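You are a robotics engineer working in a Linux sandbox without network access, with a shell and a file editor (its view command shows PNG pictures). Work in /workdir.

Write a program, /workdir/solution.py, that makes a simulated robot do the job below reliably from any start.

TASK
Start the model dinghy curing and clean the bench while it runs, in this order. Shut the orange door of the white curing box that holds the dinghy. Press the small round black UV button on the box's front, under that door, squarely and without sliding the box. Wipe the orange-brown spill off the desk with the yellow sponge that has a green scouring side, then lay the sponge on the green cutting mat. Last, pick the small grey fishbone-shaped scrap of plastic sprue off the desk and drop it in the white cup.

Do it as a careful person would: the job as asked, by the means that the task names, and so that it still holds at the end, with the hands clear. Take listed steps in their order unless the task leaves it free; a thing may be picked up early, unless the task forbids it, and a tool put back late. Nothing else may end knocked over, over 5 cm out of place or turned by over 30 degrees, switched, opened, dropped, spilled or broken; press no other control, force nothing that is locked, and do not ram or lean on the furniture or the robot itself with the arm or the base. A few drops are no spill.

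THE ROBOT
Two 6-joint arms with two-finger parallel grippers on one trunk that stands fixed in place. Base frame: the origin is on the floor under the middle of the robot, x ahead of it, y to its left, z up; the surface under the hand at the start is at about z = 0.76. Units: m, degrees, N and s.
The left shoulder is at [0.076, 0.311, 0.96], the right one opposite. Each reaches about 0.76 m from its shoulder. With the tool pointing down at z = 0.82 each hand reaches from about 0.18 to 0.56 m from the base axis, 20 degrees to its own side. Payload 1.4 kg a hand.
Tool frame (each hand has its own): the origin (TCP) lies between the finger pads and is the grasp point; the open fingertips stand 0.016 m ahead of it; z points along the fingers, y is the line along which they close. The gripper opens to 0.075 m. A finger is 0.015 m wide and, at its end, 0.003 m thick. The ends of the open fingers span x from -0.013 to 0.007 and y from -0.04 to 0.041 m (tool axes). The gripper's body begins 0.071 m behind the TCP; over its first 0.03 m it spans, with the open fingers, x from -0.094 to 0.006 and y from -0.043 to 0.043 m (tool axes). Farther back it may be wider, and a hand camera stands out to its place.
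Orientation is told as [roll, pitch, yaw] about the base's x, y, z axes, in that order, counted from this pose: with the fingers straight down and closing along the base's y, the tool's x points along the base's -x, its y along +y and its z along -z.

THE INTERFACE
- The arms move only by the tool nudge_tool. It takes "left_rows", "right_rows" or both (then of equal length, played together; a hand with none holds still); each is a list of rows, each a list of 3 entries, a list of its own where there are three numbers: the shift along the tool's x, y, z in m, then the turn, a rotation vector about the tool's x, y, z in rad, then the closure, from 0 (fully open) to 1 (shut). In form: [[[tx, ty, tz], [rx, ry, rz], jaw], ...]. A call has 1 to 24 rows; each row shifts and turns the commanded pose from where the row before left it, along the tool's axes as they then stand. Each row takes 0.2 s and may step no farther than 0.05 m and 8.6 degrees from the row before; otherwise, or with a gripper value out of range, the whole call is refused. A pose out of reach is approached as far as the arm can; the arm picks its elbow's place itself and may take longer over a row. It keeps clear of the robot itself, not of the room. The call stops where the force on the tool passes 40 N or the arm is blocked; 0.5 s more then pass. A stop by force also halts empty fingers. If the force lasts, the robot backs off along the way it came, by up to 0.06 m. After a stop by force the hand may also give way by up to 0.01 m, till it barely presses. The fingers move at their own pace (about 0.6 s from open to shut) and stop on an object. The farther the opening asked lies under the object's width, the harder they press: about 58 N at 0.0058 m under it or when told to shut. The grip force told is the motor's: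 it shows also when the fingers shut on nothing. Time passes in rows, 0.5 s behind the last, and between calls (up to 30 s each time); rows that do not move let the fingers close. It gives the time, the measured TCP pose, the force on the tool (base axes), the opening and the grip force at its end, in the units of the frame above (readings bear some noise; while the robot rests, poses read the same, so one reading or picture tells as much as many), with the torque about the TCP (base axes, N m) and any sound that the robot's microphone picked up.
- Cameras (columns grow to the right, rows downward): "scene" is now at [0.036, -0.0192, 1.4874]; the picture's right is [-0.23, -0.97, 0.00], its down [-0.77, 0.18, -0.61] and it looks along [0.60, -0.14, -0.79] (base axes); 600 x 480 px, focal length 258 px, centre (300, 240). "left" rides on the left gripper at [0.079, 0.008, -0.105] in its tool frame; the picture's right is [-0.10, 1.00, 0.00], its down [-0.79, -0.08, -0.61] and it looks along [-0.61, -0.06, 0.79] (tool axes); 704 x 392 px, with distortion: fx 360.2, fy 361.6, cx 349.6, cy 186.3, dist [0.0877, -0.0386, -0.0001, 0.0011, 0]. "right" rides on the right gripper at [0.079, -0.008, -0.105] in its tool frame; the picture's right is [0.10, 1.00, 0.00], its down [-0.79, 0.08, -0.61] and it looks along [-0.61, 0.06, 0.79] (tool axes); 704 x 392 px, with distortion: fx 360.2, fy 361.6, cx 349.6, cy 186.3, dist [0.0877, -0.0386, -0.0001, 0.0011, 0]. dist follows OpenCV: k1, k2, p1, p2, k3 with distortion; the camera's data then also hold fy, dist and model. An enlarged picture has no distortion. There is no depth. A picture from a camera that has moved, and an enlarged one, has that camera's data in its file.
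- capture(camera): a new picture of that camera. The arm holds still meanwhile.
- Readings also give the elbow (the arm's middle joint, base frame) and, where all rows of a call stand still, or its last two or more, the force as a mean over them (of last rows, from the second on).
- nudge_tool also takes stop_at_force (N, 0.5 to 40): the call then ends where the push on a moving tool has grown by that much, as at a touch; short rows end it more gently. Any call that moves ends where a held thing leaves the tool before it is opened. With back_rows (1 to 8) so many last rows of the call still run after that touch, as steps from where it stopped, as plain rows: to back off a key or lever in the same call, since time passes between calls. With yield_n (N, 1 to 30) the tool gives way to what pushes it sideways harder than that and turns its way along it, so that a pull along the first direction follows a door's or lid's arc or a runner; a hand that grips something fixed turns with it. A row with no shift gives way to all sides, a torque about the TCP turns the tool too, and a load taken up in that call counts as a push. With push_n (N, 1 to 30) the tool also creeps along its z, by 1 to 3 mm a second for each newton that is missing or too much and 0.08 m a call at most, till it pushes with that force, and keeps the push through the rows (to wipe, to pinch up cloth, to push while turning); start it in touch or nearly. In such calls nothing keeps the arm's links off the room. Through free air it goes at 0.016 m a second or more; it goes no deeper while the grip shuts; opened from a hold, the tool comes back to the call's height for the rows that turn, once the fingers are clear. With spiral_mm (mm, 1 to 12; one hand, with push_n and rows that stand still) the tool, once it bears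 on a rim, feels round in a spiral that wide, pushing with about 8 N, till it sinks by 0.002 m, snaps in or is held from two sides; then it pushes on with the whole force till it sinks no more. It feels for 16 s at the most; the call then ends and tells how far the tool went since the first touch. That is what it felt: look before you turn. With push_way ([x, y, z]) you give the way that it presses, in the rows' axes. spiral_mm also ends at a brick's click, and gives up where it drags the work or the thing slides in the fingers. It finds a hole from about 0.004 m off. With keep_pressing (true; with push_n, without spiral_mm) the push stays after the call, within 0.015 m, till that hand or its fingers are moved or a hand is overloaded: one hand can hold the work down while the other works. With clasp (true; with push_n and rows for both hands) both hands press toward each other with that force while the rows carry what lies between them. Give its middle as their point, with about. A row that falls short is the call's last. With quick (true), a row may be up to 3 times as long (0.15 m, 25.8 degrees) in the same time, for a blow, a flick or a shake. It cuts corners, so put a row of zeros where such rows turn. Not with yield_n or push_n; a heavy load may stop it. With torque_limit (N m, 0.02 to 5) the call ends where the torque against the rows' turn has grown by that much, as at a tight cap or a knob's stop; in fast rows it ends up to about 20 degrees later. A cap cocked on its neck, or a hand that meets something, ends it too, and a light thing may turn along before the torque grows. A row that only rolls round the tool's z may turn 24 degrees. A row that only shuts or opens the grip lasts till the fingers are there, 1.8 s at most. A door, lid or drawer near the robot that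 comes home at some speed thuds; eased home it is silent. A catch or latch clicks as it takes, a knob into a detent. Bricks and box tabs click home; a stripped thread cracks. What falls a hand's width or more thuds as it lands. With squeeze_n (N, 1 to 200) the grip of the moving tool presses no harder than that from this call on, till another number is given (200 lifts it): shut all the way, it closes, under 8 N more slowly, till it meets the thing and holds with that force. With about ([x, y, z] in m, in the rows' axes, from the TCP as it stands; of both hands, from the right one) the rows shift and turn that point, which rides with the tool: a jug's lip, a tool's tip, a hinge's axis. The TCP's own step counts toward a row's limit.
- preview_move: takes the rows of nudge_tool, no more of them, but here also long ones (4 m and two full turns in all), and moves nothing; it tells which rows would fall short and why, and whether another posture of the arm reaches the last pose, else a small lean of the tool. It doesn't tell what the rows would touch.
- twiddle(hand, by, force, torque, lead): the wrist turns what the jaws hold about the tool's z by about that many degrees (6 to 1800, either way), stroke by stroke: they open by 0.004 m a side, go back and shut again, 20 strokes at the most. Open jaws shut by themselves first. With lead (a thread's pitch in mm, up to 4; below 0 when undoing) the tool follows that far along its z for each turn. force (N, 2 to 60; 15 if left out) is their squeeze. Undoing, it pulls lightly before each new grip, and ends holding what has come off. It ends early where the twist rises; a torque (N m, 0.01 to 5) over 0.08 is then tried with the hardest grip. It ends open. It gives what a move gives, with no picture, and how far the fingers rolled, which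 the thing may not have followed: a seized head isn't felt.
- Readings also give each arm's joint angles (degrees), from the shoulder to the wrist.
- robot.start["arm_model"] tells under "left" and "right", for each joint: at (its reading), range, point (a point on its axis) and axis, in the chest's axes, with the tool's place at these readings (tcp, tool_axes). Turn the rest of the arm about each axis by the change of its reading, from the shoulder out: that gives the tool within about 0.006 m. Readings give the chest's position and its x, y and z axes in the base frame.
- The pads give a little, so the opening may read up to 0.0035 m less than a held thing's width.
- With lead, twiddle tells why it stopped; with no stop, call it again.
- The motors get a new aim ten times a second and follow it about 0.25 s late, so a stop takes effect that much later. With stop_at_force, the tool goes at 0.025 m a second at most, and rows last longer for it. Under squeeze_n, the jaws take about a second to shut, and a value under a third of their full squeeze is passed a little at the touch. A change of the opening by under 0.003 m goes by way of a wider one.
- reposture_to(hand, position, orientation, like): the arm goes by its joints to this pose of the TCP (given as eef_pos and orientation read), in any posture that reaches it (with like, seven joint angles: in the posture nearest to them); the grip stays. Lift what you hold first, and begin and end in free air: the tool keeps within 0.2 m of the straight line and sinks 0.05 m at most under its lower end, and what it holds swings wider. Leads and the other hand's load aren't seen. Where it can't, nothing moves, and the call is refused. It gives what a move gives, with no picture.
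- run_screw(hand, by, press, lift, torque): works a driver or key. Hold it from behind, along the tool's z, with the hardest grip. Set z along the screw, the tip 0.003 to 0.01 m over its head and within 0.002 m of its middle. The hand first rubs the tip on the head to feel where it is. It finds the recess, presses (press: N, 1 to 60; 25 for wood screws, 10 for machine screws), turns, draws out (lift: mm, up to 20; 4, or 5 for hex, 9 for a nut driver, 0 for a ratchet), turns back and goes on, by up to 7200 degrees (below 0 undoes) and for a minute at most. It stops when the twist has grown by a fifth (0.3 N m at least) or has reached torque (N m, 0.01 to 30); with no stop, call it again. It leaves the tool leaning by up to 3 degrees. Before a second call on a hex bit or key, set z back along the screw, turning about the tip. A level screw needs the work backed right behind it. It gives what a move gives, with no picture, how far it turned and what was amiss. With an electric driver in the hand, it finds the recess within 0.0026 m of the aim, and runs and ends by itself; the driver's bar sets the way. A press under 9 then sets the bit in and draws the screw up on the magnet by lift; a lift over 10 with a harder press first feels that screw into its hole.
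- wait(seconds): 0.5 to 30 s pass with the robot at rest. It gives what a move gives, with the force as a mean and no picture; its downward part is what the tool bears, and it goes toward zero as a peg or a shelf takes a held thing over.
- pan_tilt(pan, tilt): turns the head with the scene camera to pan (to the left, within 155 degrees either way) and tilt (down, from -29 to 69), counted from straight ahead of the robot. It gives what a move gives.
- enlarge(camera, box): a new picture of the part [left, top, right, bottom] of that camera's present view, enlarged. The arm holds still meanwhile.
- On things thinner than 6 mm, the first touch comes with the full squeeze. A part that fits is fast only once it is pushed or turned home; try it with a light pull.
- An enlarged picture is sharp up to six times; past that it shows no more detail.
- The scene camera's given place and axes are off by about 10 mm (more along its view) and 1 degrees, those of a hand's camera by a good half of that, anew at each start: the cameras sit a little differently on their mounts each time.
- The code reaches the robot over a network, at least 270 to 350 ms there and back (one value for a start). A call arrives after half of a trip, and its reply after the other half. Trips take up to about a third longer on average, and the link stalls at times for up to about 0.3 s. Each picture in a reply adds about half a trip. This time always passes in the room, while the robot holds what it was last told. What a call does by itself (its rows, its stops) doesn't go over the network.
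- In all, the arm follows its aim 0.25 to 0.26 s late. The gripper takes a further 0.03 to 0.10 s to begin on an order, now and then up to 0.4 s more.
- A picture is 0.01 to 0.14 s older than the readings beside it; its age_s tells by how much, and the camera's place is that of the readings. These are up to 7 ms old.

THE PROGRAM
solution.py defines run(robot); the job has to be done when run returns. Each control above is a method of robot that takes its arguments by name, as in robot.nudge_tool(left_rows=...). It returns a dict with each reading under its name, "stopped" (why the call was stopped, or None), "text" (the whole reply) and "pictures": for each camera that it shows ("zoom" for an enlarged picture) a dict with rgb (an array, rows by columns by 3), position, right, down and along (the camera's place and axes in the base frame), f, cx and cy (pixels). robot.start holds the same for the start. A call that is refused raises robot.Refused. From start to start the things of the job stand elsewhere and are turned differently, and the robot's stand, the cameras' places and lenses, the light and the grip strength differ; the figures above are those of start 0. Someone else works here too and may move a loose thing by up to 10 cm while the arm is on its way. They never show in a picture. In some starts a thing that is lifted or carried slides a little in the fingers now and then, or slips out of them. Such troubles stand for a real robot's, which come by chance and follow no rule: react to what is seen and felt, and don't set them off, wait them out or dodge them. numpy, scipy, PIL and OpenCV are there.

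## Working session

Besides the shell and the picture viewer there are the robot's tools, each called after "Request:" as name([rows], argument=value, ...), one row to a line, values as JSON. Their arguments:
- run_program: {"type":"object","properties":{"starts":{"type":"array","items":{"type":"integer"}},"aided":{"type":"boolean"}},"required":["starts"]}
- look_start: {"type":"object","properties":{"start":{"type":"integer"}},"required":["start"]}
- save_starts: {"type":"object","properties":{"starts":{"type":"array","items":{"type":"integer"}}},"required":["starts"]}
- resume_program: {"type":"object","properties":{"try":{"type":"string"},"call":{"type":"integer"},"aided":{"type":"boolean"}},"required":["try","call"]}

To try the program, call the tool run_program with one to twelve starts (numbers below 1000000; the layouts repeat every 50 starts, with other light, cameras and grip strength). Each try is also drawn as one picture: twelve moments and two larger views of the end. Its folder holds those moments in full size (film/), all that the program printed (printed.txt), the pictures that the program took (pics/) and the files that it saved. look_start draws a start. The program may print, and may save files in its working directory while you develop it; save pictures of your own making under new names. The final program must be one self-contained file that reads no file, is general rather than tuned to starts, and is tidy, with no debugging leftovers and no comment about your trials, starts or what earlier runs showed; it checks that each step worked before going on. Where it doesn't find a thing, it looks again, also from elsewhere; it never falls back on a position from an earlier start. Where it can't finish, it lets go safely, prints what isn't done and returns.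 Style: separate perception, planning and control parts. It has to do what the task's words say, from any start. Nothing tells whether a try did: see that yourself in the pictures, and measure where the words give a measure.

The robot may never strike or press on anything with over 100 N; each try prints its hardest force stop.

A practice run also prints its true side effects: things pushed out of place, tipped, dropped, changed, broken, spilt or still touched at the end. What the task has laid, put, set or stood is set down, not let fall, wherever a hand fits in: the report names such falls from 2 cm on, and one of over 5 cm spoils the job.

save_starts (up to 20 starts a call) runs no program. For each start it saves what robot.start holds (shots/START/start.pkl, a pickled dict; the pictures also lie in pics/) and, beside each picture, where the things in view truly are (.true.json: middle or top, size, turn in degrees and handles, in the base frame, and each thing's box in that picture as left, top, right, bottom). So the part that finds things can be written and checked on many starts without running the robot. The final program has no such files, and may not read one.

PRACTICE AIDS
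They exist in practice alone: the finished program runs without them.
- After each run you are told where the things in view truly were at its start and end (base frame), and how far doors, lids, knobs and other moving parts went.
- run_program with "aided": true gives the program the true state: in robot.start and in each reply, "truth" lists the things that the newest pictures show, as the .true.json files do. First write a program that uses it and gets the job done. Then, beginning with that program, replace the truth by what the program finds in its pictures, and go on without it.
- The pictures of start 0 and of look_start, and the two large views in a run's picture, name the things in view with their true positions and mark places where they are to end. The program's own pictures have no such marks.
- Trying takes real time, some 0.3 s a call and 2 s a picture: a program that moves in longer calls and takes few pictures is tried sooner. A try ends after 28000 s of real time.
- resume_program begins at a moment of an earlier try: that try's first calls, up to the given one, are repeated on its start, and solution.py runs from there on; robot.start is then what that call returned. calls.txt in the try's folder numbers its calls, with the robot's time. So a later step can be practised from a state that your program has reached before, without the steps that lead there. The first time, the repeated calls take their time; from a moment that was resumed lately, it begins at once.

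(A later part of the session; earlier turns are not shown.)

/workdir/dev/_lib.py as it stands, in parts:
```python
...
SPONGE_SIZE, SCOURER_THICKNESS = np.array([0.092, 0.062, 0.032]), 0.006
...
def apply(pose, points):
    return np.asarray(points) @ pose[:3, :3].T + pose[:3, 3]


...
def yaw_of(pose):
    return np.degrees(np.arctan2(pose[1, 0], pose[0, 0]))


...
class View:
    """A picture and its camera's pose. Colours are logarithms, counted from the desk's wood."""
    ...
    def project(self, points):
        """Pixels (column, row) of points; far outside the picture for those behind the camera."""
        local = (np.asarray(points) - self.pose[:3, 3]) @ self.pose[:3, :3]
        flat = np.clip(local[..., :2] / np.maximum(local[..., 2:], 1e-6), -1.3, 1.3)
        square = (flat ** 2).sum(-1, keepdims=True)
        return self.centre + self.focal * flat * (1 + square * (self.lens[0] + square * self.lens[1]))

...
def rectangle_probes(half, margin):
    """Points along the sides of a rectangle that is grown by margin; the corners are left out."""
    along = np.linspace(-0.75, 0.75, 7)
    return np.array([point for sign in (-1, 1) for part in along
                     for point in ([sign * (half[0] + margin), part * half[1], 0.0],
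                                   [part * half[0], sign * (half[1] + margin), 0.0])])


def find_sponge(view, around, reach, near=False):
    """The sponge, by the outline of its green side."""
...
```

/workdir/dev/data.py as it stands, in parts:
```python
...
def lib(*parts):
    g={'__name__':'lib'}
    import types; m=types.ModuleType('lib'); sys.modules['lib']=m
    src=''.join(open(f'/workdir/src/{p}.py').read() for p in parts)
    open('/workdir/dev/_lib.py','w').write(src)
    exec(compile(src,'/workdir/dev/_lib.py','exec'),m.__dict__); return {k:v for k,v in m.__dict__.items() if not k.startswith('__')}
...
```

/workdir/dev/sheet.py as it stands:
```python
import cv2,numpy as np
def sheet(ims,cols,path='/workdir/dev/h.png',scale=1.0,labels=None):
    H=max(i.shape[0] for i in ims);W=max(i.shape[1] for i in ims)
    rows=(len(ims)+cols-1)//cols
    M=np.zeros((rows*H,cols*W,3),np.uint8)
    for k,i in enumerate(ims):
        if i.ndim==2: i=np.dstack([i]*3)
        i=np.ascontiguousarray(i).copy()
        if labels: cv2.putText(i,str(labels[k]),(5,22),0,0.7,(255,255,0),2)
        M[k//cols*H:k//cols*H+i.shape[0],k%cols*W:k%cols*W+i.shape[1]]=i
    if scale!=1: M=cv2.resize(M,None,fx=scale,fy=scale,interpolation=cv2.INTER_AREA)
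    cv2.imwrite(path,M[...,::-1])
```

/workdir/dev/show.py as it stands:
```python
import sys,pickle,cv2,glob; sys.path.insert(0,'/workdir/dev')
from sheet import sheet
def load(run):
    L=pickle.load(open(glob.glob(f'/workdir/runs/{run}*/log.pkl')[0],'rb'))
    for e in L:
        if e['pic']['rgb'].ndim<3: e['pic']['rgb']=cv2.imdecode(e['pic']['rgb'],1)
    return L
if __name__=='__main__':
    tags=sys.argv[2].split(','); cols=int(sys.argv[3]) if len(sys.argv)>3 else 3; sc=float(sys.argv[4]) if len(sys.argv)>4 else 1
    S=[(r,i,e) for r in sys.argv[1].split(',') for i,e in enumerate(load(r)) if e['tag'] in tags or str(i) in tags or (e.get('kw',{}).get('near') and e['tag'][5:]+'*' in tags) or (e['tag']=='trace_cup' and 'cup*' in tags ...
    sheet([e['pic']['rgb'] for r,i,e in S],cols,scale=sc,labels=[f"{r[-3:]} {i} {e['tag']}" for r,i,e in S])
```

View /workdir/runs/037_start231/film.png

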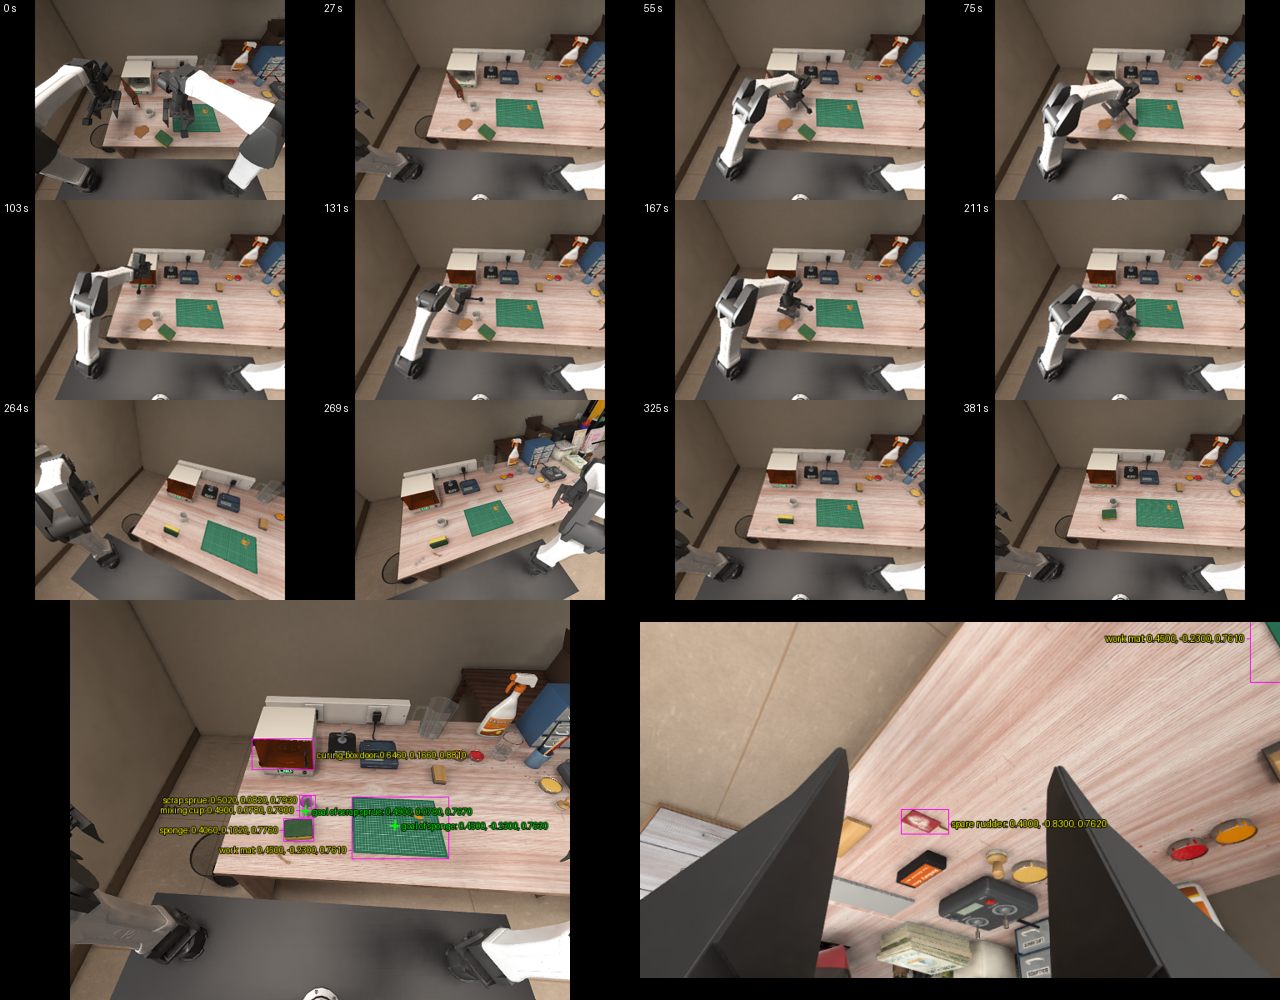

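```bash
cd /workdir && for r in 027 028 030 031 036 037; do for d in runs/${r}_start*; do awk -v d=$d '/^== wipe_and_lay/{p=1;n=0} /^== move_cup/{p=0} /^== drop_sprue/{p=0} p&&/ shu /&&n==0{n=1; printf "%s:%s/%s ", substr(d,15), $(NF-1), $NF}' $d/log.txt; done; echo; done; python3 dev/show.py 037_start231 44,45,46,47,48,49,51 4 0.5; ls runs/037_start231/pics | tail -80 | head -30
```

```text
106:0.0312/9.7 117:0.0365/8.7 124:0.0328/9.1 127:0.0376/9.6 128:0.0322/9.2 130:0.0334/9.7 131:0.0301/9.4 132:0.0302/9.3 134:0.0309/9.7 135:0.0312/9.0 136:0.0343/8.8 138:0.0314/9.8 
150:0.0284/8.7 151:0.0371/9.1 151:0.0324/8.7 153:0.032/9.3 155:0.0309/9.4 158:0.0292/9.5 160:0.0363/8.2 161:0.0332/9.2 165:0.0394/9.1 171:0.0338/9.3 175:0.0317/9.5 179:0.0337/9.0 183:0.0322/9.6 
202:0.0355/9.4 202:0.0355/9.5 204:0.0302/9.6 204:0.0327/9.2 210:0.038/9.7 212:0.0306/9.7 212:0.0322/8.8 214:0.0342/9.2 214:0.0352/9.1 219:0.0323/8.9 219:0.0395/9.1 227:0.039/9.2 227:0.0385/8.7 230:0.0341/9.2 230:0.0378/9.6 230:0.036/9.4 
210:0.0374/9.2 227:0.038/9.0 227:0.0367/9.6 263:0.0337/9.6 263:0.0334/8.9 267:0.0384/8.5 267:0.0364/9.8 281:0.033/9.3 281:0.0373/9.4 286:0.0255/9.3 
163:0.0338/9.8 164:0.0338/9.2 166:0.0366/8.5 167:0.0372/9.3 169:0.0331/9.1 170:0.0318/8.7 173:0.036/9.6 177:0.0377/8.7 181:0.032/9.3 186:0.0318/9.2 230:0.04/9.5 286:0.0323/9.5 
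186:0.0327/9.7 202:0.0331/9.5 206:0.0311/8.7 209:0.0344/8.8 210:0.0347/9.5 210:0.0324/9.5 213:0.0328/9.0 215:0.0385/9.0 219:0.0324/9.7 219:0.0331/9.5 227:0.0392/9.6 231:0.0251/8.9 233:0.0321/9.6 236:0.0316/8.9 
110_left.json
110_left.png
118_left.json
118_left.png
128_zoom.json
128_zoom.png
129_zoom.json
129_zoom.png
134_zoom.json
134_zoom.png
135_left.json
135_left.png
137_left.json
137_left.png
144_left.json
144_left.png
148_zoom.json
148_zoom.png
153_zoom.json
153_zoom.png
155_zoom.json
155_zoom.png
164_zoom.json
164_zoom.png
165_zoom.json
165_zoom.png
166_zoom.json
166_zoom.png
169_scene.json
169_scene.png
```

View /workdir/dev/h.png

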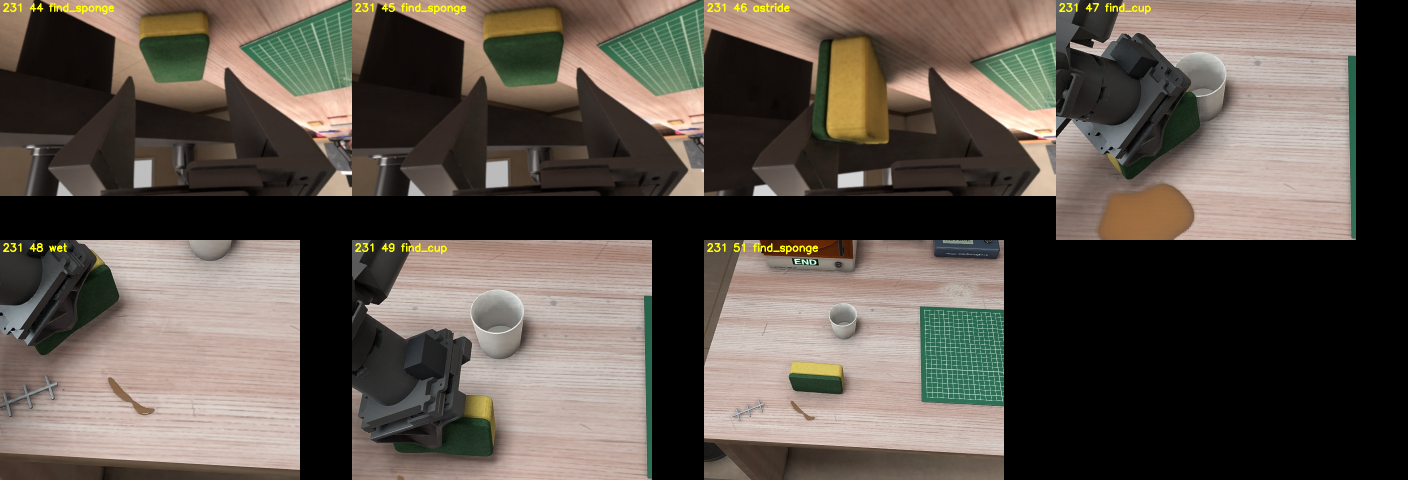

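```bash
cd /workdir && cat dev/r20.py; sed -n 150,190p src/b_percep.py; cat dev/fake.py | head -150
```

```text
import glob,re,sys,numpy as np
for d in sorted(sum([glob.glob('/workdir/runs/%s_start*'%p) for p in sys.argv[1].split(',')],[])):
    L=open(d+'/log.txt').read().splitlines(); out=[]; on=False
    for l in L:
        if l.startswith('=='): step=l.split()[1]
        if l.startswith('>> str'): on=True; out.append('| '+step[:4])
        elif l.startswith('<< str'): on=False
        elif on:
            m=re.search(r'\d+ (\w+) .* lat (\S+)',l)
            if m: out.append(m[1][0]+m[2])
    print(d[-3:],' '.join(out))
    """A square grid of points on the desk."""
    offsets = np.arange(-reach, reach + step / 2, step)
    return grid(around[0] + offsets, around[1] + offsets, [DESK_Z])[:, :, 0]


def turned_places(points, yaws):
    return np.c_[np.repeat(points, len(yaws), 0), np.tile(yaws, len(points))]


def facing_away(places, eye):
    """The places, each turned so that its x points away from the eye."""
    return np.c_[places[:, :3], np.degrees(np.arctan2(places[:, 1] - eye[1], places[:, 0] - eye[0]))]


def best_place(view, score, places, step, turn_step, near=False):
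    """The pose that scores best, and its score: first among the places, then on ever finer grids.

    From near by a thing's size tells its distance, so its height is left free.
    """
    if not len(places):
        return None, -np.inf
    scores = np.concatenate([score(places[first:first + 2000]) for first in range(0, len(places), 2000)])
    place = places[np.argmax(scores)]
    sight = (place[:3] - view.pose[:3, 3]) / np.linalg.norm(place[:3] - view.pose[:3, 3])
    axes = [view.pose[:3, 0], np.cross(sight, view.pose[:3, 0]), 3 * sight] if near else np.eye(3)[:2]
    axes = [[*(step * axis), 0.0] for axis in axes] + [[0.0, 0.0, 0.0, turn_step]] * (turn_step > 0)
    counts = grid(*[np.arange(-2, 3)] * len(axes)).reshape(-1, len(axes))
    moves = counts[np.argsort(np.abs(counts).sum(1))] @ axes
    for scale in (1.0, 1.0, 0.5, 0.5, 0.25, 0.12):
        scores = score(place + scale * moves)
        place = place + scale * moves[np.argmax(scores)]
    return on_desk(place[0], place[1], place[3], place[2]), scores.max()


def contrast(view, image, inside, outside, places):
    """By how much the image is brighter at each inside probe than at its outside partner."""
    return np.nan_to_num(view.sample(image, placed(inside, places), np.nan)
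                         - view.sample(image, placed(outside, places), np.nan))


def rectangle_probes(half, margin):
"""Offline stand-in: perfect arms, true perception, person moves and slips."""
import sys,time,io,contextlib,types,traceback; sys.path.insert(0,'/workdir/dev')
from data import *
from lay import layouts
import warnings; warnings.filterwarnings('ignore')
g=lib('a_head','b_percep','c_plan','d_ctrl','e_job'); globals().update(g); M=sys.modules['lib']
B=layouts(g); NAMES=('cup','sponge','sprue'); RAD=dict(cup=.028,sponge=.056,sprue=.033)
class W: pass
def free(w,name,p,loose=0.0):
    b=w.b; x=p[:3,3]
    if x[0]<b.mat[0,3]-0.17 or x[1]>b.mat[1,3]+0.53: return False
    for n in NAMES:
        if n!=name and getattr(b,n) is not None and apart(p,getattr(b,n))<RAD[n]+RAD[name]+0.008: return False
    for s in b.solids(without=('desk','cup','sponge','stand')):
        if s.distance((x+np.array([[0,0,.02],[0,0,.058 if name=='cup' else .02]]))).min()<RAD[name]+0.012: return False
    if len(b.spill) and np.linalg.norm(b.spill-x,axis=1).min()<RAD[name]*0.6: return False
    return True
def world(seed):
    rng=np.random.default_rng(seed); w=W(); w.rng=rng; src=B[seed%40]; b=w.b=replace(src,tried_grasps=[])
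    c=b.spill.mean(0); pts=spots(c,0.06,SPILL_GRID).reshape(-1,3); b.spill=pts[np.hypot((pts[:,0]-c[0])/.04,(pts[:,1]-c[1])/.047)<1]
    if seed>=1000:
        for n in NAMES: setattr(b,n,None)
        for n in NAMES:
            for _ in range(200):
                o=B[rng.integers(40)]; p=on_desk(*((getattr(o,n)-o.mat+b.mat)[:2,3]+rng.normal(0,.008,2)),rng.uniform(-90,90))
                if free(w,n,p) and all(getattr(b,m) is None or apart(p,getattr(b,m))>0.1 for m in NAMES): break
            setattr(b,n,p)
    w.home=b.cup.copy(); w.mover=rng.choice(['cup','cup','sprue','sponge',None]) if MOVE else None; w.slip=SLIP*(rng.random()<0.5)
    w.pressed=False; w.incup=False; w.held={}; w.notes=[]; w.hits={}; w.t=0
    return w
class Robot:
    class Refused(Exception): pass
    def __init__(s,w):
        s.w=w; s.P=dict(left=tool_pose(np.array([.258,.47,1.01]),0,0),right=tool_pose(np.array([.3,-.144,1.01]),0,0)); s.gap=dict(left=.075,right=.075); s.start=s.reply('')
    def reply(s,text):
        r=dict(stopped=None,text=text)
        for n,P in s.P.items():
            r[n+'_eef_pos']=P[:3,3].copy(); r[n+'_orientation']=Rotation.from_matrix(P[:3,:3]@TOOL_DOWN).as_euler('xyz',degrees=True); r[n+'_finger_gap']=s.gap[n]; r[n+'_force']=[0,0,0]; r[n+'_grasp_force']=9.0*(n in s.w.held); r[n+'_joint angles']=[0]*7
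        return r
    def wait(s,**k): return s.reply('')
    def reposture_to(s,**k): return s.reply('')
    def nudge_tool(s,squeeze_n=None,**k):
        (key,rows),=k.items(); n=key[:-5]; w=s.w; b=w.b; text=''; arm=Arm(1 if n=='left' else -1); w.t+=1.0+0.2*len(rows); Ps=[]
        for sh,tu,jaw in rows:
            P=s.P[n]=s.P[n]@rigid(Rotation.from_rotvec(tu).as_matrix(),sh); tcp=P[:3,3]; want=.075*(1-jaw); Ps.append(P)
            if n in w.held:
                name,H=w.held[n]; X=P@H
                if want>s.gap[n] or (X[2,3]>DESK_Z+0.005 and w.rng.random()<w.slip):
                    if want<=s.gap[n]: w.notes.append('slip:'+name); w.slip*=.3
                    elif X[2,3]>DESK_Z+0.02 and name!='sprue': w.notes.append('FALL:'+name)
                    del w.held[n]; setattr(b,name,on_desk(*X[:2,3],yaw_of(X)))
                    if name=='sprue' and apart(X,b.cup)<0.02: w.incup=True; b.sprue=None
                elif name=='sponge' and X[2,3]<DESK_Z+0.001 and len(b.spill):
                    b.spill=b.spill[(np.abs(apply(np.linalg.inv(X),b.spill)[:,:2])>SPONGE_SIZE[:2]/2).any(1)]
            elif squeeze_n:
                for name,width in (('cup',.052),('sponge',.04),('sprue',.025)):
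                    X=getattr(b,name)
                    if X is not None and np.linalg.norm((X-P)[:2,3])<(0.035 if name=='sprue' else 0.015) and tcp[2]<DESK_Z+(.045 if name=='sponge' else .06):
                        w.held[n]=(name,np.linalg.inv(P)@X); s.gap[n]=width; setattr(b,name,None); break
            if n not in w.held: s.gap[n]=want
            tip=apply(P,FINGERTIP); loc=apply(np.linalg.inv(door_pose(b.box,b.door_angle)),tip)
            if want<.01 and b.sprue is not None and tip[2]<DESK_Z+.001 and np.linalg.norm((tip-b.sprue[:3,3])[:2])<.01: b.sprue=on_desk(*tip[:2],yaw_of(b.sprue)); w.notes+=['drag']*('drag' not in w.notes)
            if 0<loc[0]<.02 and -0.2<loc[1]<0 and .155<loc[2]<.19 and want<.01:
                b.door_angle+=np.degrees((.02-loc[0])/-loc[1]); w.notes+=['wide']*('wide' not in w.notes)
            elif -0.004<loc[0]<0.02 and -0.2<loc[1]<0 and .05<loc[2]<.155 and want<.01:
                b.door_angle=max(0,b.door_angle-np.degrees((loc[0]+.004)/-loc[1]))
                if b.cup is not None and min(s_.distance(b.cup[:3,3]+[0,0,.058]) for s_ in b.solids() if s_.name=='door')<CUP_RADIUS: w.hits['door>cup']=-1
            if np.linalg.norm(tip-apply(b.box,BUTTON+[.001,0,0]))<.001 and b.door_angle<2: w.pressed=True; text='heard: click'
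            if w.mover and getattr(b,w.mover) is not None and np.linalg.norm(tcp-getattr(b,w.mover)[:3,3])<0.2:
                X=getattr(b,w.mover)
                for _ in range(30):
                    Y=on_desk(*(X[:3,3]+w.rng.uniform(.055,.095)*direction(w.rng.uniform(0,360)))[:2],yaw_of(X)+w.rng.uniform(-20,20))
                    if free(w,w.mover,Y):
                        setattr(b,w.mover,Y); w.notes.append('moved:%s%s'%(w.mover,((Y-b.box)[:2,3]*1e3).round().astype(int)))
                        if w.mover=='cup': w.home=Y if apart(X,w.home)<.03 else w.home
                        break
                w.mover=None
        J=arm.joints(np.array(Ps))
        if arm.slack(J).min()<-0.5: w.hits['reach']=arm.slack(J).min()
        for sol in b.solids(without=('desk',)):
            c,r=arm_spheres(arm,J,s.gap[n]); d=(sol.distance(c)-r)[:,FINGER_SPHERES if sol.name in('box','door','sponge') else 0:].min()
            if d<-0.002 and not (sol.name in('door','handle') and s.gap[n]<.01): w.hits[sol.name]=round(min(w.hits.get(sol.name,0),d*1e3))
        return s.reply(text)
def patch(w):
    b=w.b
    def finder(name):
        def f(view,around,reach,near=False):
            X=getattr(b,name)
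            if X is None or np.abs(X[:2,3]-around[:2]).max()>reach+.004: return None
            return on_desk(*(X[:2,3]+w.rng.normal(0,.0005,2)),0 if name=='cup' else (yaw_of(X)+90)%180-90)
        return f
    for n in NAMES: M.FINDERS[n]=M.NEAR_FINDERS[n]=finder(n)
    M.find_cup=M.trace_cup=finder('cup'); M.find_door_angle=lambda v,box: b.door_angle; M.find_button=lambda v,box: b.box
    M.read_display=lambda v,box: np.array([1.,0]) if not w.pressed else np.array([0,1.]); M.sprue_is_in_cup=lambda v,c: w.incup
    M.find_spill=lambda *a: b.spill.copy()
    M.is_wet=lambda v,p: (np.linalg.norm(p[0][:,None]-b.spill,axis=-1).min(1,initial=1)<1e-4)[None]
    Head.turn=lambda *a: None; Head.close_up=lambda *a: None; Head.eye=np.array([.03,0,1.49]); Hand.look=lambda h: None
    def fix(j): j.bench.mat,j.bench.box,j.home_direction=b.mat,b.box,HEAD_DIRECTIONS[0]
    def cal(j,h):
        for t in (-20.,20.): h.travel(overview_pose(h.arm,b.mat[:3,3],t),j.bench.solids())
        j.arms.append(h.arm)
    Job.map_fixtures=fix; Job.calibrate=cal
MOVE,SLIP=1,0.0
def one(seed):
    w=world(seed); patch(w); out=io.StringIO(); t0=time.time(); c0=(w.b.cup-w.b.box)[:2,3]
    with contextlib.redirect_stdout(out): run(Robot(w))
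    b=w.b; ok=b.door_angle<2 and w.pressed and w.incup and len(b.spill)<5 and b.sponge is not None and np.abs((b.sponge-b.mat)[:2,3]).max()<.1 and b.cup is not None and apart(b.cup,w.home)<.05
    from collections import Counter
    T=Counter(l.replace('Trouble: ','') for l in out.getvalue().splitlines() if l!='All done.')
    return seed,ok,w.notes,w.hits,dict(T),w.t,time.time()-t0,c0,b.box[:2,3]
if __name__=='__main__':
    from multiprocessing import Pool
    MOVE,SLIP=int(sys.argv[2]),float(sys.argv[3]); seeds=eval(sys.argv[1]); R=Pool(2).map(one,list(seeds),chunksize=2)
    for seed,ok,notes,hits,T,t,dt,c0,bx in R:
        if not ok or hits or any(n[0]=='F' for n in notes) or sum(T.values())>len(notes) or len(R)<6: print(seed,'ok' if ok else 'FAIL','box',bx,'cup',(c0*1e3).round(),notes,hits,T)
    print(sum(r[1] for r in R),'of',len(R),'time',np.percentile([r[5] for r in R],[50,100]).round(),'cpu',np.percentile([r[6] for r in R],[50,100]).round())
```

```bash
cd /workdir && cat > dev/r21.py <<'P'
import glob,re,numpy as np
rows=[]
for d in sorted(glob.glob('/workdir/runs/03[0-9]_start*')+glob.glob('/workdir/runs/02[789]_start*')):
    try: L=open(d+'/log.txt').read().split('\n')
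    except: continue
    p=False
    for i,l in enumerate(L):
        if l.startswith('== '): p=l.split()[1]=='drop_sprue'
        if p and ' shu ' in l:
            def parse(l):
                m=re.search(r'pos \[(.*?)\] err \[(.*?)\] lat (\S+) F \[(.*?)\] gap (\S+) (\S+)',l)
                return np.array(m[1].split(),float),np.array(m[2].split(),float),np.array(m[4].split(','),float),float(m[5])
            try: a=parse(L[i-1]); b=parse(l)
            except Exception as e: continue
            rows.append((d[-12:],a,b))
sh=np.array([np.linalg.norm((b[0]-a[0])[:2]) for _,a,b in rows]); eh=np.array([np.linalg.norm(b[1][:2]) for _,a,b in rows]); ez=np.array([b[1][2] for _,a,b in rows])
print(len(rows),'shift',np.percentile(sh,[10,50,75,90,97,100]).round(1),'err',np.percentile(eh,[10,50,75,90,97,100]).round(1),'ez',np.percentile(ez,[0,10,50,75,90,97,100]).round(1))
for (n,a,b),s,e in zip(rows,sh,eh):
    if s>4.5 or e>4.5 or not 0.022<b[3]<0.028: print(n,a[1],b[1],b[2],b[3])
P
python3 dev/r21.py; grep -h " shu " runs/037*/log.txt | awk '$(NF-1)<0.005{print $(NF-1)}' | sort | uniq -c; grep -h "gap 0.00" runs/03[67]*/log.txt | awk '{print $(NF-1)}' | sort | uniq -c
```

```text
25 shift [0.8 2.2 3.1 4.1 5.  6. ] err [1.1 2.  3.4 4.6 6.5 7.4] ez [ 0.   2.5  3.9  5.2  7.6  8.9 10.3]
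036_start167 [0. 0. 0.] [0. 0. 0.] [ 3.  -0.9 -0.6] 0.0135
036_start167 [-0.3  0.1  6.7] [-2.9  3.8  6.6] [ 0.  -1.2  6.3] 0.0253
037_start210 [3.1 0.  8.1] [ 6.2 -0.3  8.3] [-0.9 -0.4  4.1] 0.0248
037_start215 [ 1.4 -0.2  8.5] [ 7.3 -1.1  8.3] [-2.2 -1.1  3.6] 0.0029
     10 0.0
      1 0.0004
      1 0.0029
    125 0.0001
     60 0.0002
     56 0.0003
     34 0.0004
     29 0.0005
     30 0.0007
      2 0.0028
      8 0.0029
```

```bash
cd /workdir && cat dev/data.py | head -40; cat > dev/r22.py <<'P'
import sys,glob,re; sys.path.insert(0,'/workdir/dev')
from data import *
from show import load
g=lib('a_head','b_percep','c_plan','d_ctrl','e_job'); globals().update(g)
np.set_printoptions(precision=1,suppress=True,linewidth=200)
for d in sorted(glob.glob('/workdir/runs/03[67]_start*')):
    L=load(d.split('/')[-1])
    for i,e in enumerate(L):
        if e['tag']=='astride' and L[i-1]['tag']=='find_sponge':
            seen=L[i-1]['result']; v=View(e['pic'],e['pose'])
            now=find_sponge(v,seen[:3,3],0.012,near=True)
            first=[x['result'] for x in L[max(i-4,0):i] if x['tag']=='find_sponge' and x['kw'].get('near')]
            cam=e['pose']
            # lateral axis: sponge y signed along picture right
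            y=seen[:3,1]*np.sign(seen[:3,1]@cam[:3,0])
            tilt=np.degrees(np.arccos(-cam[2,2]))
            print(d[-3:],'camtilt %.0f'%tilt,'looks',np.array([(f-seen)[:3,3]@y*1e3 for f in first]),'astride',None if now is None else ('lat %.1f dz %.1f dyaw %.1f'%((now-seen)[:3,3]@y*1e3,(now-seen)[2,3]*1e3,(yaw_of(now)-yaw_of(seen)+90)%180-90)))
P
OMP_NUM_THREADS=1 python3 dev/r22.py; python3 dev/r20.py 036,037
```

```text
import pickle,glob,sys,numpy as np
sys.path.insert(0,'/workdir/dev')
from sheet import sheet
np.set_printoptions(precision=4,suppress=True,linewidth=200)
def logs(pat='0{09,10}'):
    out={}
    for p in (['009','010'] if pat=='0{09,10}' else pat):
        for d in sorted(glob.glob(f'/workdir/runs/{p}_start*/log.pkl')):
            out[int(d.split('start')[1].split('/')[0])]=pickle.load(open(d,'rb'))
    return dict(sorted(out.items()))
def tag(L,t): return [e for e in L if e['tag']==t]
def lib(*parts):
    g={'__name__':'lib'}
    import types; m=types.ModuleType('lib'); sys.modules['lib']=m
    src=''.join(open(f'/workdir/src/{p}.py').read() for p in parts)
    open('/workdir/dev/_lib.py','w').write(src)
    exec(compile(src,'/workdir/dev/_lib.py','exec'),m.__dict__); return {k:v for k,v in m.__dict__.items() if not k.startswith('__')}
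def truth(g,T,m=None):
    on_desk=g['on_desk']; G=np.eye(4) if m is None else m@np.linalg.inv(on_desk(*T['work mat']['centre'][:2]))
    c=np.array(T['sponge']['corners'])[:,:2]; ee=max([c[1]-c[0],c[2]-c[1]],key=np.linalg.norm); p=T['curing box door']['pivot']
    return dict(sponge=G@on_desk(*T['sponge']['centre'][:2],np.degrees(np.arctan2(ee[1],ee[0]))),sprue=G@on_desk(*T['scrap sprue']['centre'][:2],T['scrap sprue']['yaw']),
      cup=G@on_desk(*T['mixing cup']['centre'][:2]),box=G@on_desk(p[0]+.003,p[1]-.101))
def spy(g):
    f=g['best_place']; vals=[]
    def w(*a,**k):
        r=f(*a,**k); vals.append(r[1]); return r
    sys.modules['lib'].best_place=w; return vals
def diff(g,p,t):
    if p is None: return 'None'.ljust(22)
    return '%5.1f %5.1f %5.1f %4.0f'%(*((p-t)[:3,3]*1e3),(g['yaw_of'](p)-g['yaw_of'](t)+90)%180-90)
163 camtilt 58 looks [-0.7  0. ] astride lat -0.1 dz 0.5 dyaw 0.0
164 camtilt 66 looks [-2.  0.] astride lat 0.2 dz 0.3 dyaw 0.0
166 camtilt 48 looks [0.1 0. ] astride lat -0.2 dz -0.0 dyaw -0.0
167 camtilt 38 looks [-0.5  0. ] astride lat -0.2 dz -0.3 dyaw 0.0
169 camtilt 74 looks [-1.  0.] astride lat 1.7 dz -0.5 dyaw 0.5
170 camtilt 66 looks [-1.3  0. ] astride lat -0.1 dz -0.3 dyaw 0.5
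173 camtilt 58 looks [1.4 0. ] astride lat 0.4 dz -0.9 dyaw -0.4
177 camtilt 28 looks [-0.2  0. ] astride lat 1.8 dz -1.4 dyaw 0.0
181 camtilt 66 looks [0.5 0. ] astride lat 0.0 dz -0.4 dyaw 0.5
186 camtilt 74 looks [-1.1  0. ] astride lat 0.9 dz -1.4 dyaw 0.0
230 camtilt 18 looks [-0.  0.] astride lat -0.6 dz -1.4 dyaw 0.5
286 camtilt 74 looks [-0.5  0. ] astride lat 0.6 dz -0.0 dyaw 0.0
186 camtilt 74 looks [-1.2  0. ] astride lat 1.1 dz -1.0 dyaw -0.0
202 camtilt 66 looks [-1.5  0. ] astride lat 0.6 dz -0.5 dyaw -1.0
206 camtilt 66 looks [-0.5  0. ] astride lat 0.2 dz -1.2 dyaw 0.0
209 camtilt 58 looks [0.4 0. ] astride lat 1.3 dz -1.1 dyaw -0.5
210 camtilt 48 looks [-0.9  0. ] astride lat 0.7 dz -0.2 dyaw -0.5
210 camtilt 48 looks [-1.9  0. ] astride lat 1.1 dz -0.2 dyaw 0.0
213 camtilt 58 looks [0.3 0. ] astride lat -0.9 dz -0.8 dyaw 0.5
215 camtilt 28 looks [-1.2  0. ] astride lat -0.6 dz -0.2 dyaw -0.5
219 camtilt 66 looks [-1.5  0. ] astride lat -0.3 dz 0.6 dyaw 0.0
219 camtilt 58 looks [0.1 0. ] astride lat -0.2 dz -0.6 dyaw -0.5
227 camtilt 28 looks [-0.8  0. ] astride lat 0.8 dz -1.0 dyaw 0.0
231 camtilt 73 looks [-0.7  0. ] astride None
233 camtilt 66 looks [-1.9  0. ] astride lat 0.6 dz -0.6 dyaw 0.0
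236 camtilt 74 looks [-0.4  0. ] astride lat 1.5 dz -1.2 dyaw -0.5
163 | move f1.2 s0.9 f-0.1 s-1.8 | move f-2.2 s0.4 f0.9 | wipe f0.6 s-0.7 f2.4
164 | wipe f0.5 s-0.7 f-0.6
166 | wipe f1.5 s0.2 f-3.9 s0.4
167 | wipe f-2.9 s-0.4 f0.2
169 | move f-1.2 s1.4 f-2.4 s1.0 | move f-1.7 s0.1 f-1.5 s1.8 | wipe f0.1 s-1.8 f4.2 s-2.3
170 | wipe f1.0 s0.3 f-1.0
173 | wipe f-3.1 s-0.3 f-0.3
177 | move f-3.1 s0.5 f-3.0 s-0.7 | move f-0.9 s-1.1 f-1.4 s-0.0 | wipe f-0.4 s0.4 f0.4 s-0.8
181 | move f0.7 s-0.5 f1.4 s-0.8 | move f1.1 s0.5 f-2.8 s-0.7 | wipe f-0.3 s0.1 f1.2
186 | move f-1.3 s0.3 f0.4 | wipe f-2.5 s-0.5 f1.1
230 | wipe f0.5 s-0.3 f2.0 s0.0
286 | move f-0.3 s-0.2 f0.3 | move f0.4 s-0.7 f0.5 | wipe f-5.7 s0.3 f0.2
186 | move f0.4 s-0.7 f1.4 | move f-1.8 s1.4 f2.1 | wipe f-4.1 s1.4 f-1.7 s-0.5
202 | move f-0.3 s0.2 f1.3 | move f-1.3 s-0.4 f-0.3 | move f-2.4 s0.2 f0.5 | wipe f0.6 s-0.1 f0.8 | move f-1.8 s-0.7 f-1.6 s-0.2
206 | move f-1.5 s0.0 f-0.0 | move f-1.8 s-0.6 f-0.4 | wipe f1.4 s0.6 f0.2
209 | move f-1.3 s-0.5 f-2.0 s0.3 | move f-0.1 s-0.2 f-1.2 | wipe f2.3 s0.1 f0.7
210 | wipe f-0.6 s0.4 f3.5 s0.9 | wipe f-1.3 s-0.2 f1.1 s1.1
213 | move f-1.2 s-0.0 f0.7 | move f1.9 s0.9 f-2.4 s0.3 | wipe f3.6 s-1.4 f2.2 s0.2
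215 | move f-1.3 s0.3 f-0.3 | move f-3.0 s0.2 f0.0 | wipe f-1.5 s0.5 f2.0
219 | move f-0.8 s0.3 f3.1 s1.1 | move f-1.1 s-0.3 f-1.5 s-0.5 | wipe f0.7 s-0.2 f1.9 s-1.6 | wipe f-1.4 s0.8 f1.8 s1.5
227 | move f-1.8 s0.9 f-0.8 s0.5 | move f1.5 s0.1 f-2.5 s-0.2 | wipe f-0.3 s0.7 f2.2 s0.2
231 | move f0.5 s0.3 f-4.8 s-0.4 | move f-2.1 s0.1 f-4.0 s-0.3 | wipe f-0.7 s-0.2 f1.6 s-1.7
233 | move f0.1 s-0.1 f1.1 | move f0.3 s-0.6 f-0.9 | wipe f2.0 s-0.3 f0.3
236 | move f-0.6 s0.3 f0.8 | move f-1.8 s0.3 f1.6 s-1.1 | wipe f-4.6 s-0.1 f0.0
```

```bash
cd /workdir && cat > dev/r23.py <<'P'
import sys,glob,re; sys.path.insert(0,'/workdir/dev')
from data import *
from show import load
g=lib('a_head','b_percep','c_plan','d_ctrl','e_job'); globals().update(g)
L=load('037_start231'); seen=L[45]['result']; ims=[]
for i in (45,46):
    e=L[i]; v=View(e['pic'],e['pose']); im=cv2.resize(v.rgb[:,200:520],None,fx=2,fy=2,interpolation=cv2.INTER_CUBIC).copy()
    def dot(p,c):
        for q in np.atleast_2d(v.project(p)): cv2.circle(im,(int((q[0]-200+.5)*2),int((q[1]+.5)*2)),2,c,-1)
    dot(apply(seen,rectangle_probes(SPONGE_SIZE/2,0)+[0,0,.032]),(255,0,0)); dot(apply(seen,rectangle_probes(SPONGE_SIZE/2,0)),(255,0,255))
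    ims.append(im)
sheet(ims,2,scale=1,labels=['45','46'])
P
python3 dev/r23.py; grep -n "nudge\|capture" runs/037_start231/calls.txt | sed -n 85,105p | cut -c1-200; ls runs/037_start231/film
```

```text
107:107 199.5 s nudge_tool
108:108 202.0 s nudge_tool
110:110 203.1 s capture
111:111 204.9 s nudge_tool
112:112 205.2 s capture
113:113 206.6 s nudge_tool
114:114 207.7 s nudge_tool
115:115 208.8 s nudge_tool
116:116 210.9 s nudge_tool
117:117 212.1 s nudge_tool
118:118 212.4 s capture
119:119 217.7 s nudge_tool
120:120 222.1 s nudge_tool
122:122 228.5 s nudge_tool
123:123 232.4 s nudge_tool
124:124 237.1 s nudge_tool
126:126 242.0 s nudge_tool
129:129 247.1 s nudge_tool
130:130 248.8 s nudge_tool
131:131 250.2 s nudge_tool
132:132 252.7 s nudge_tool
00_0s.png
01_27s.png
02_55s.png
03_75s.png
04_103s.png
05_131s.png
06_167s.png
07_211s.png
08_264s.png
09_269s.png
10_325s.png
11_381s.png
```

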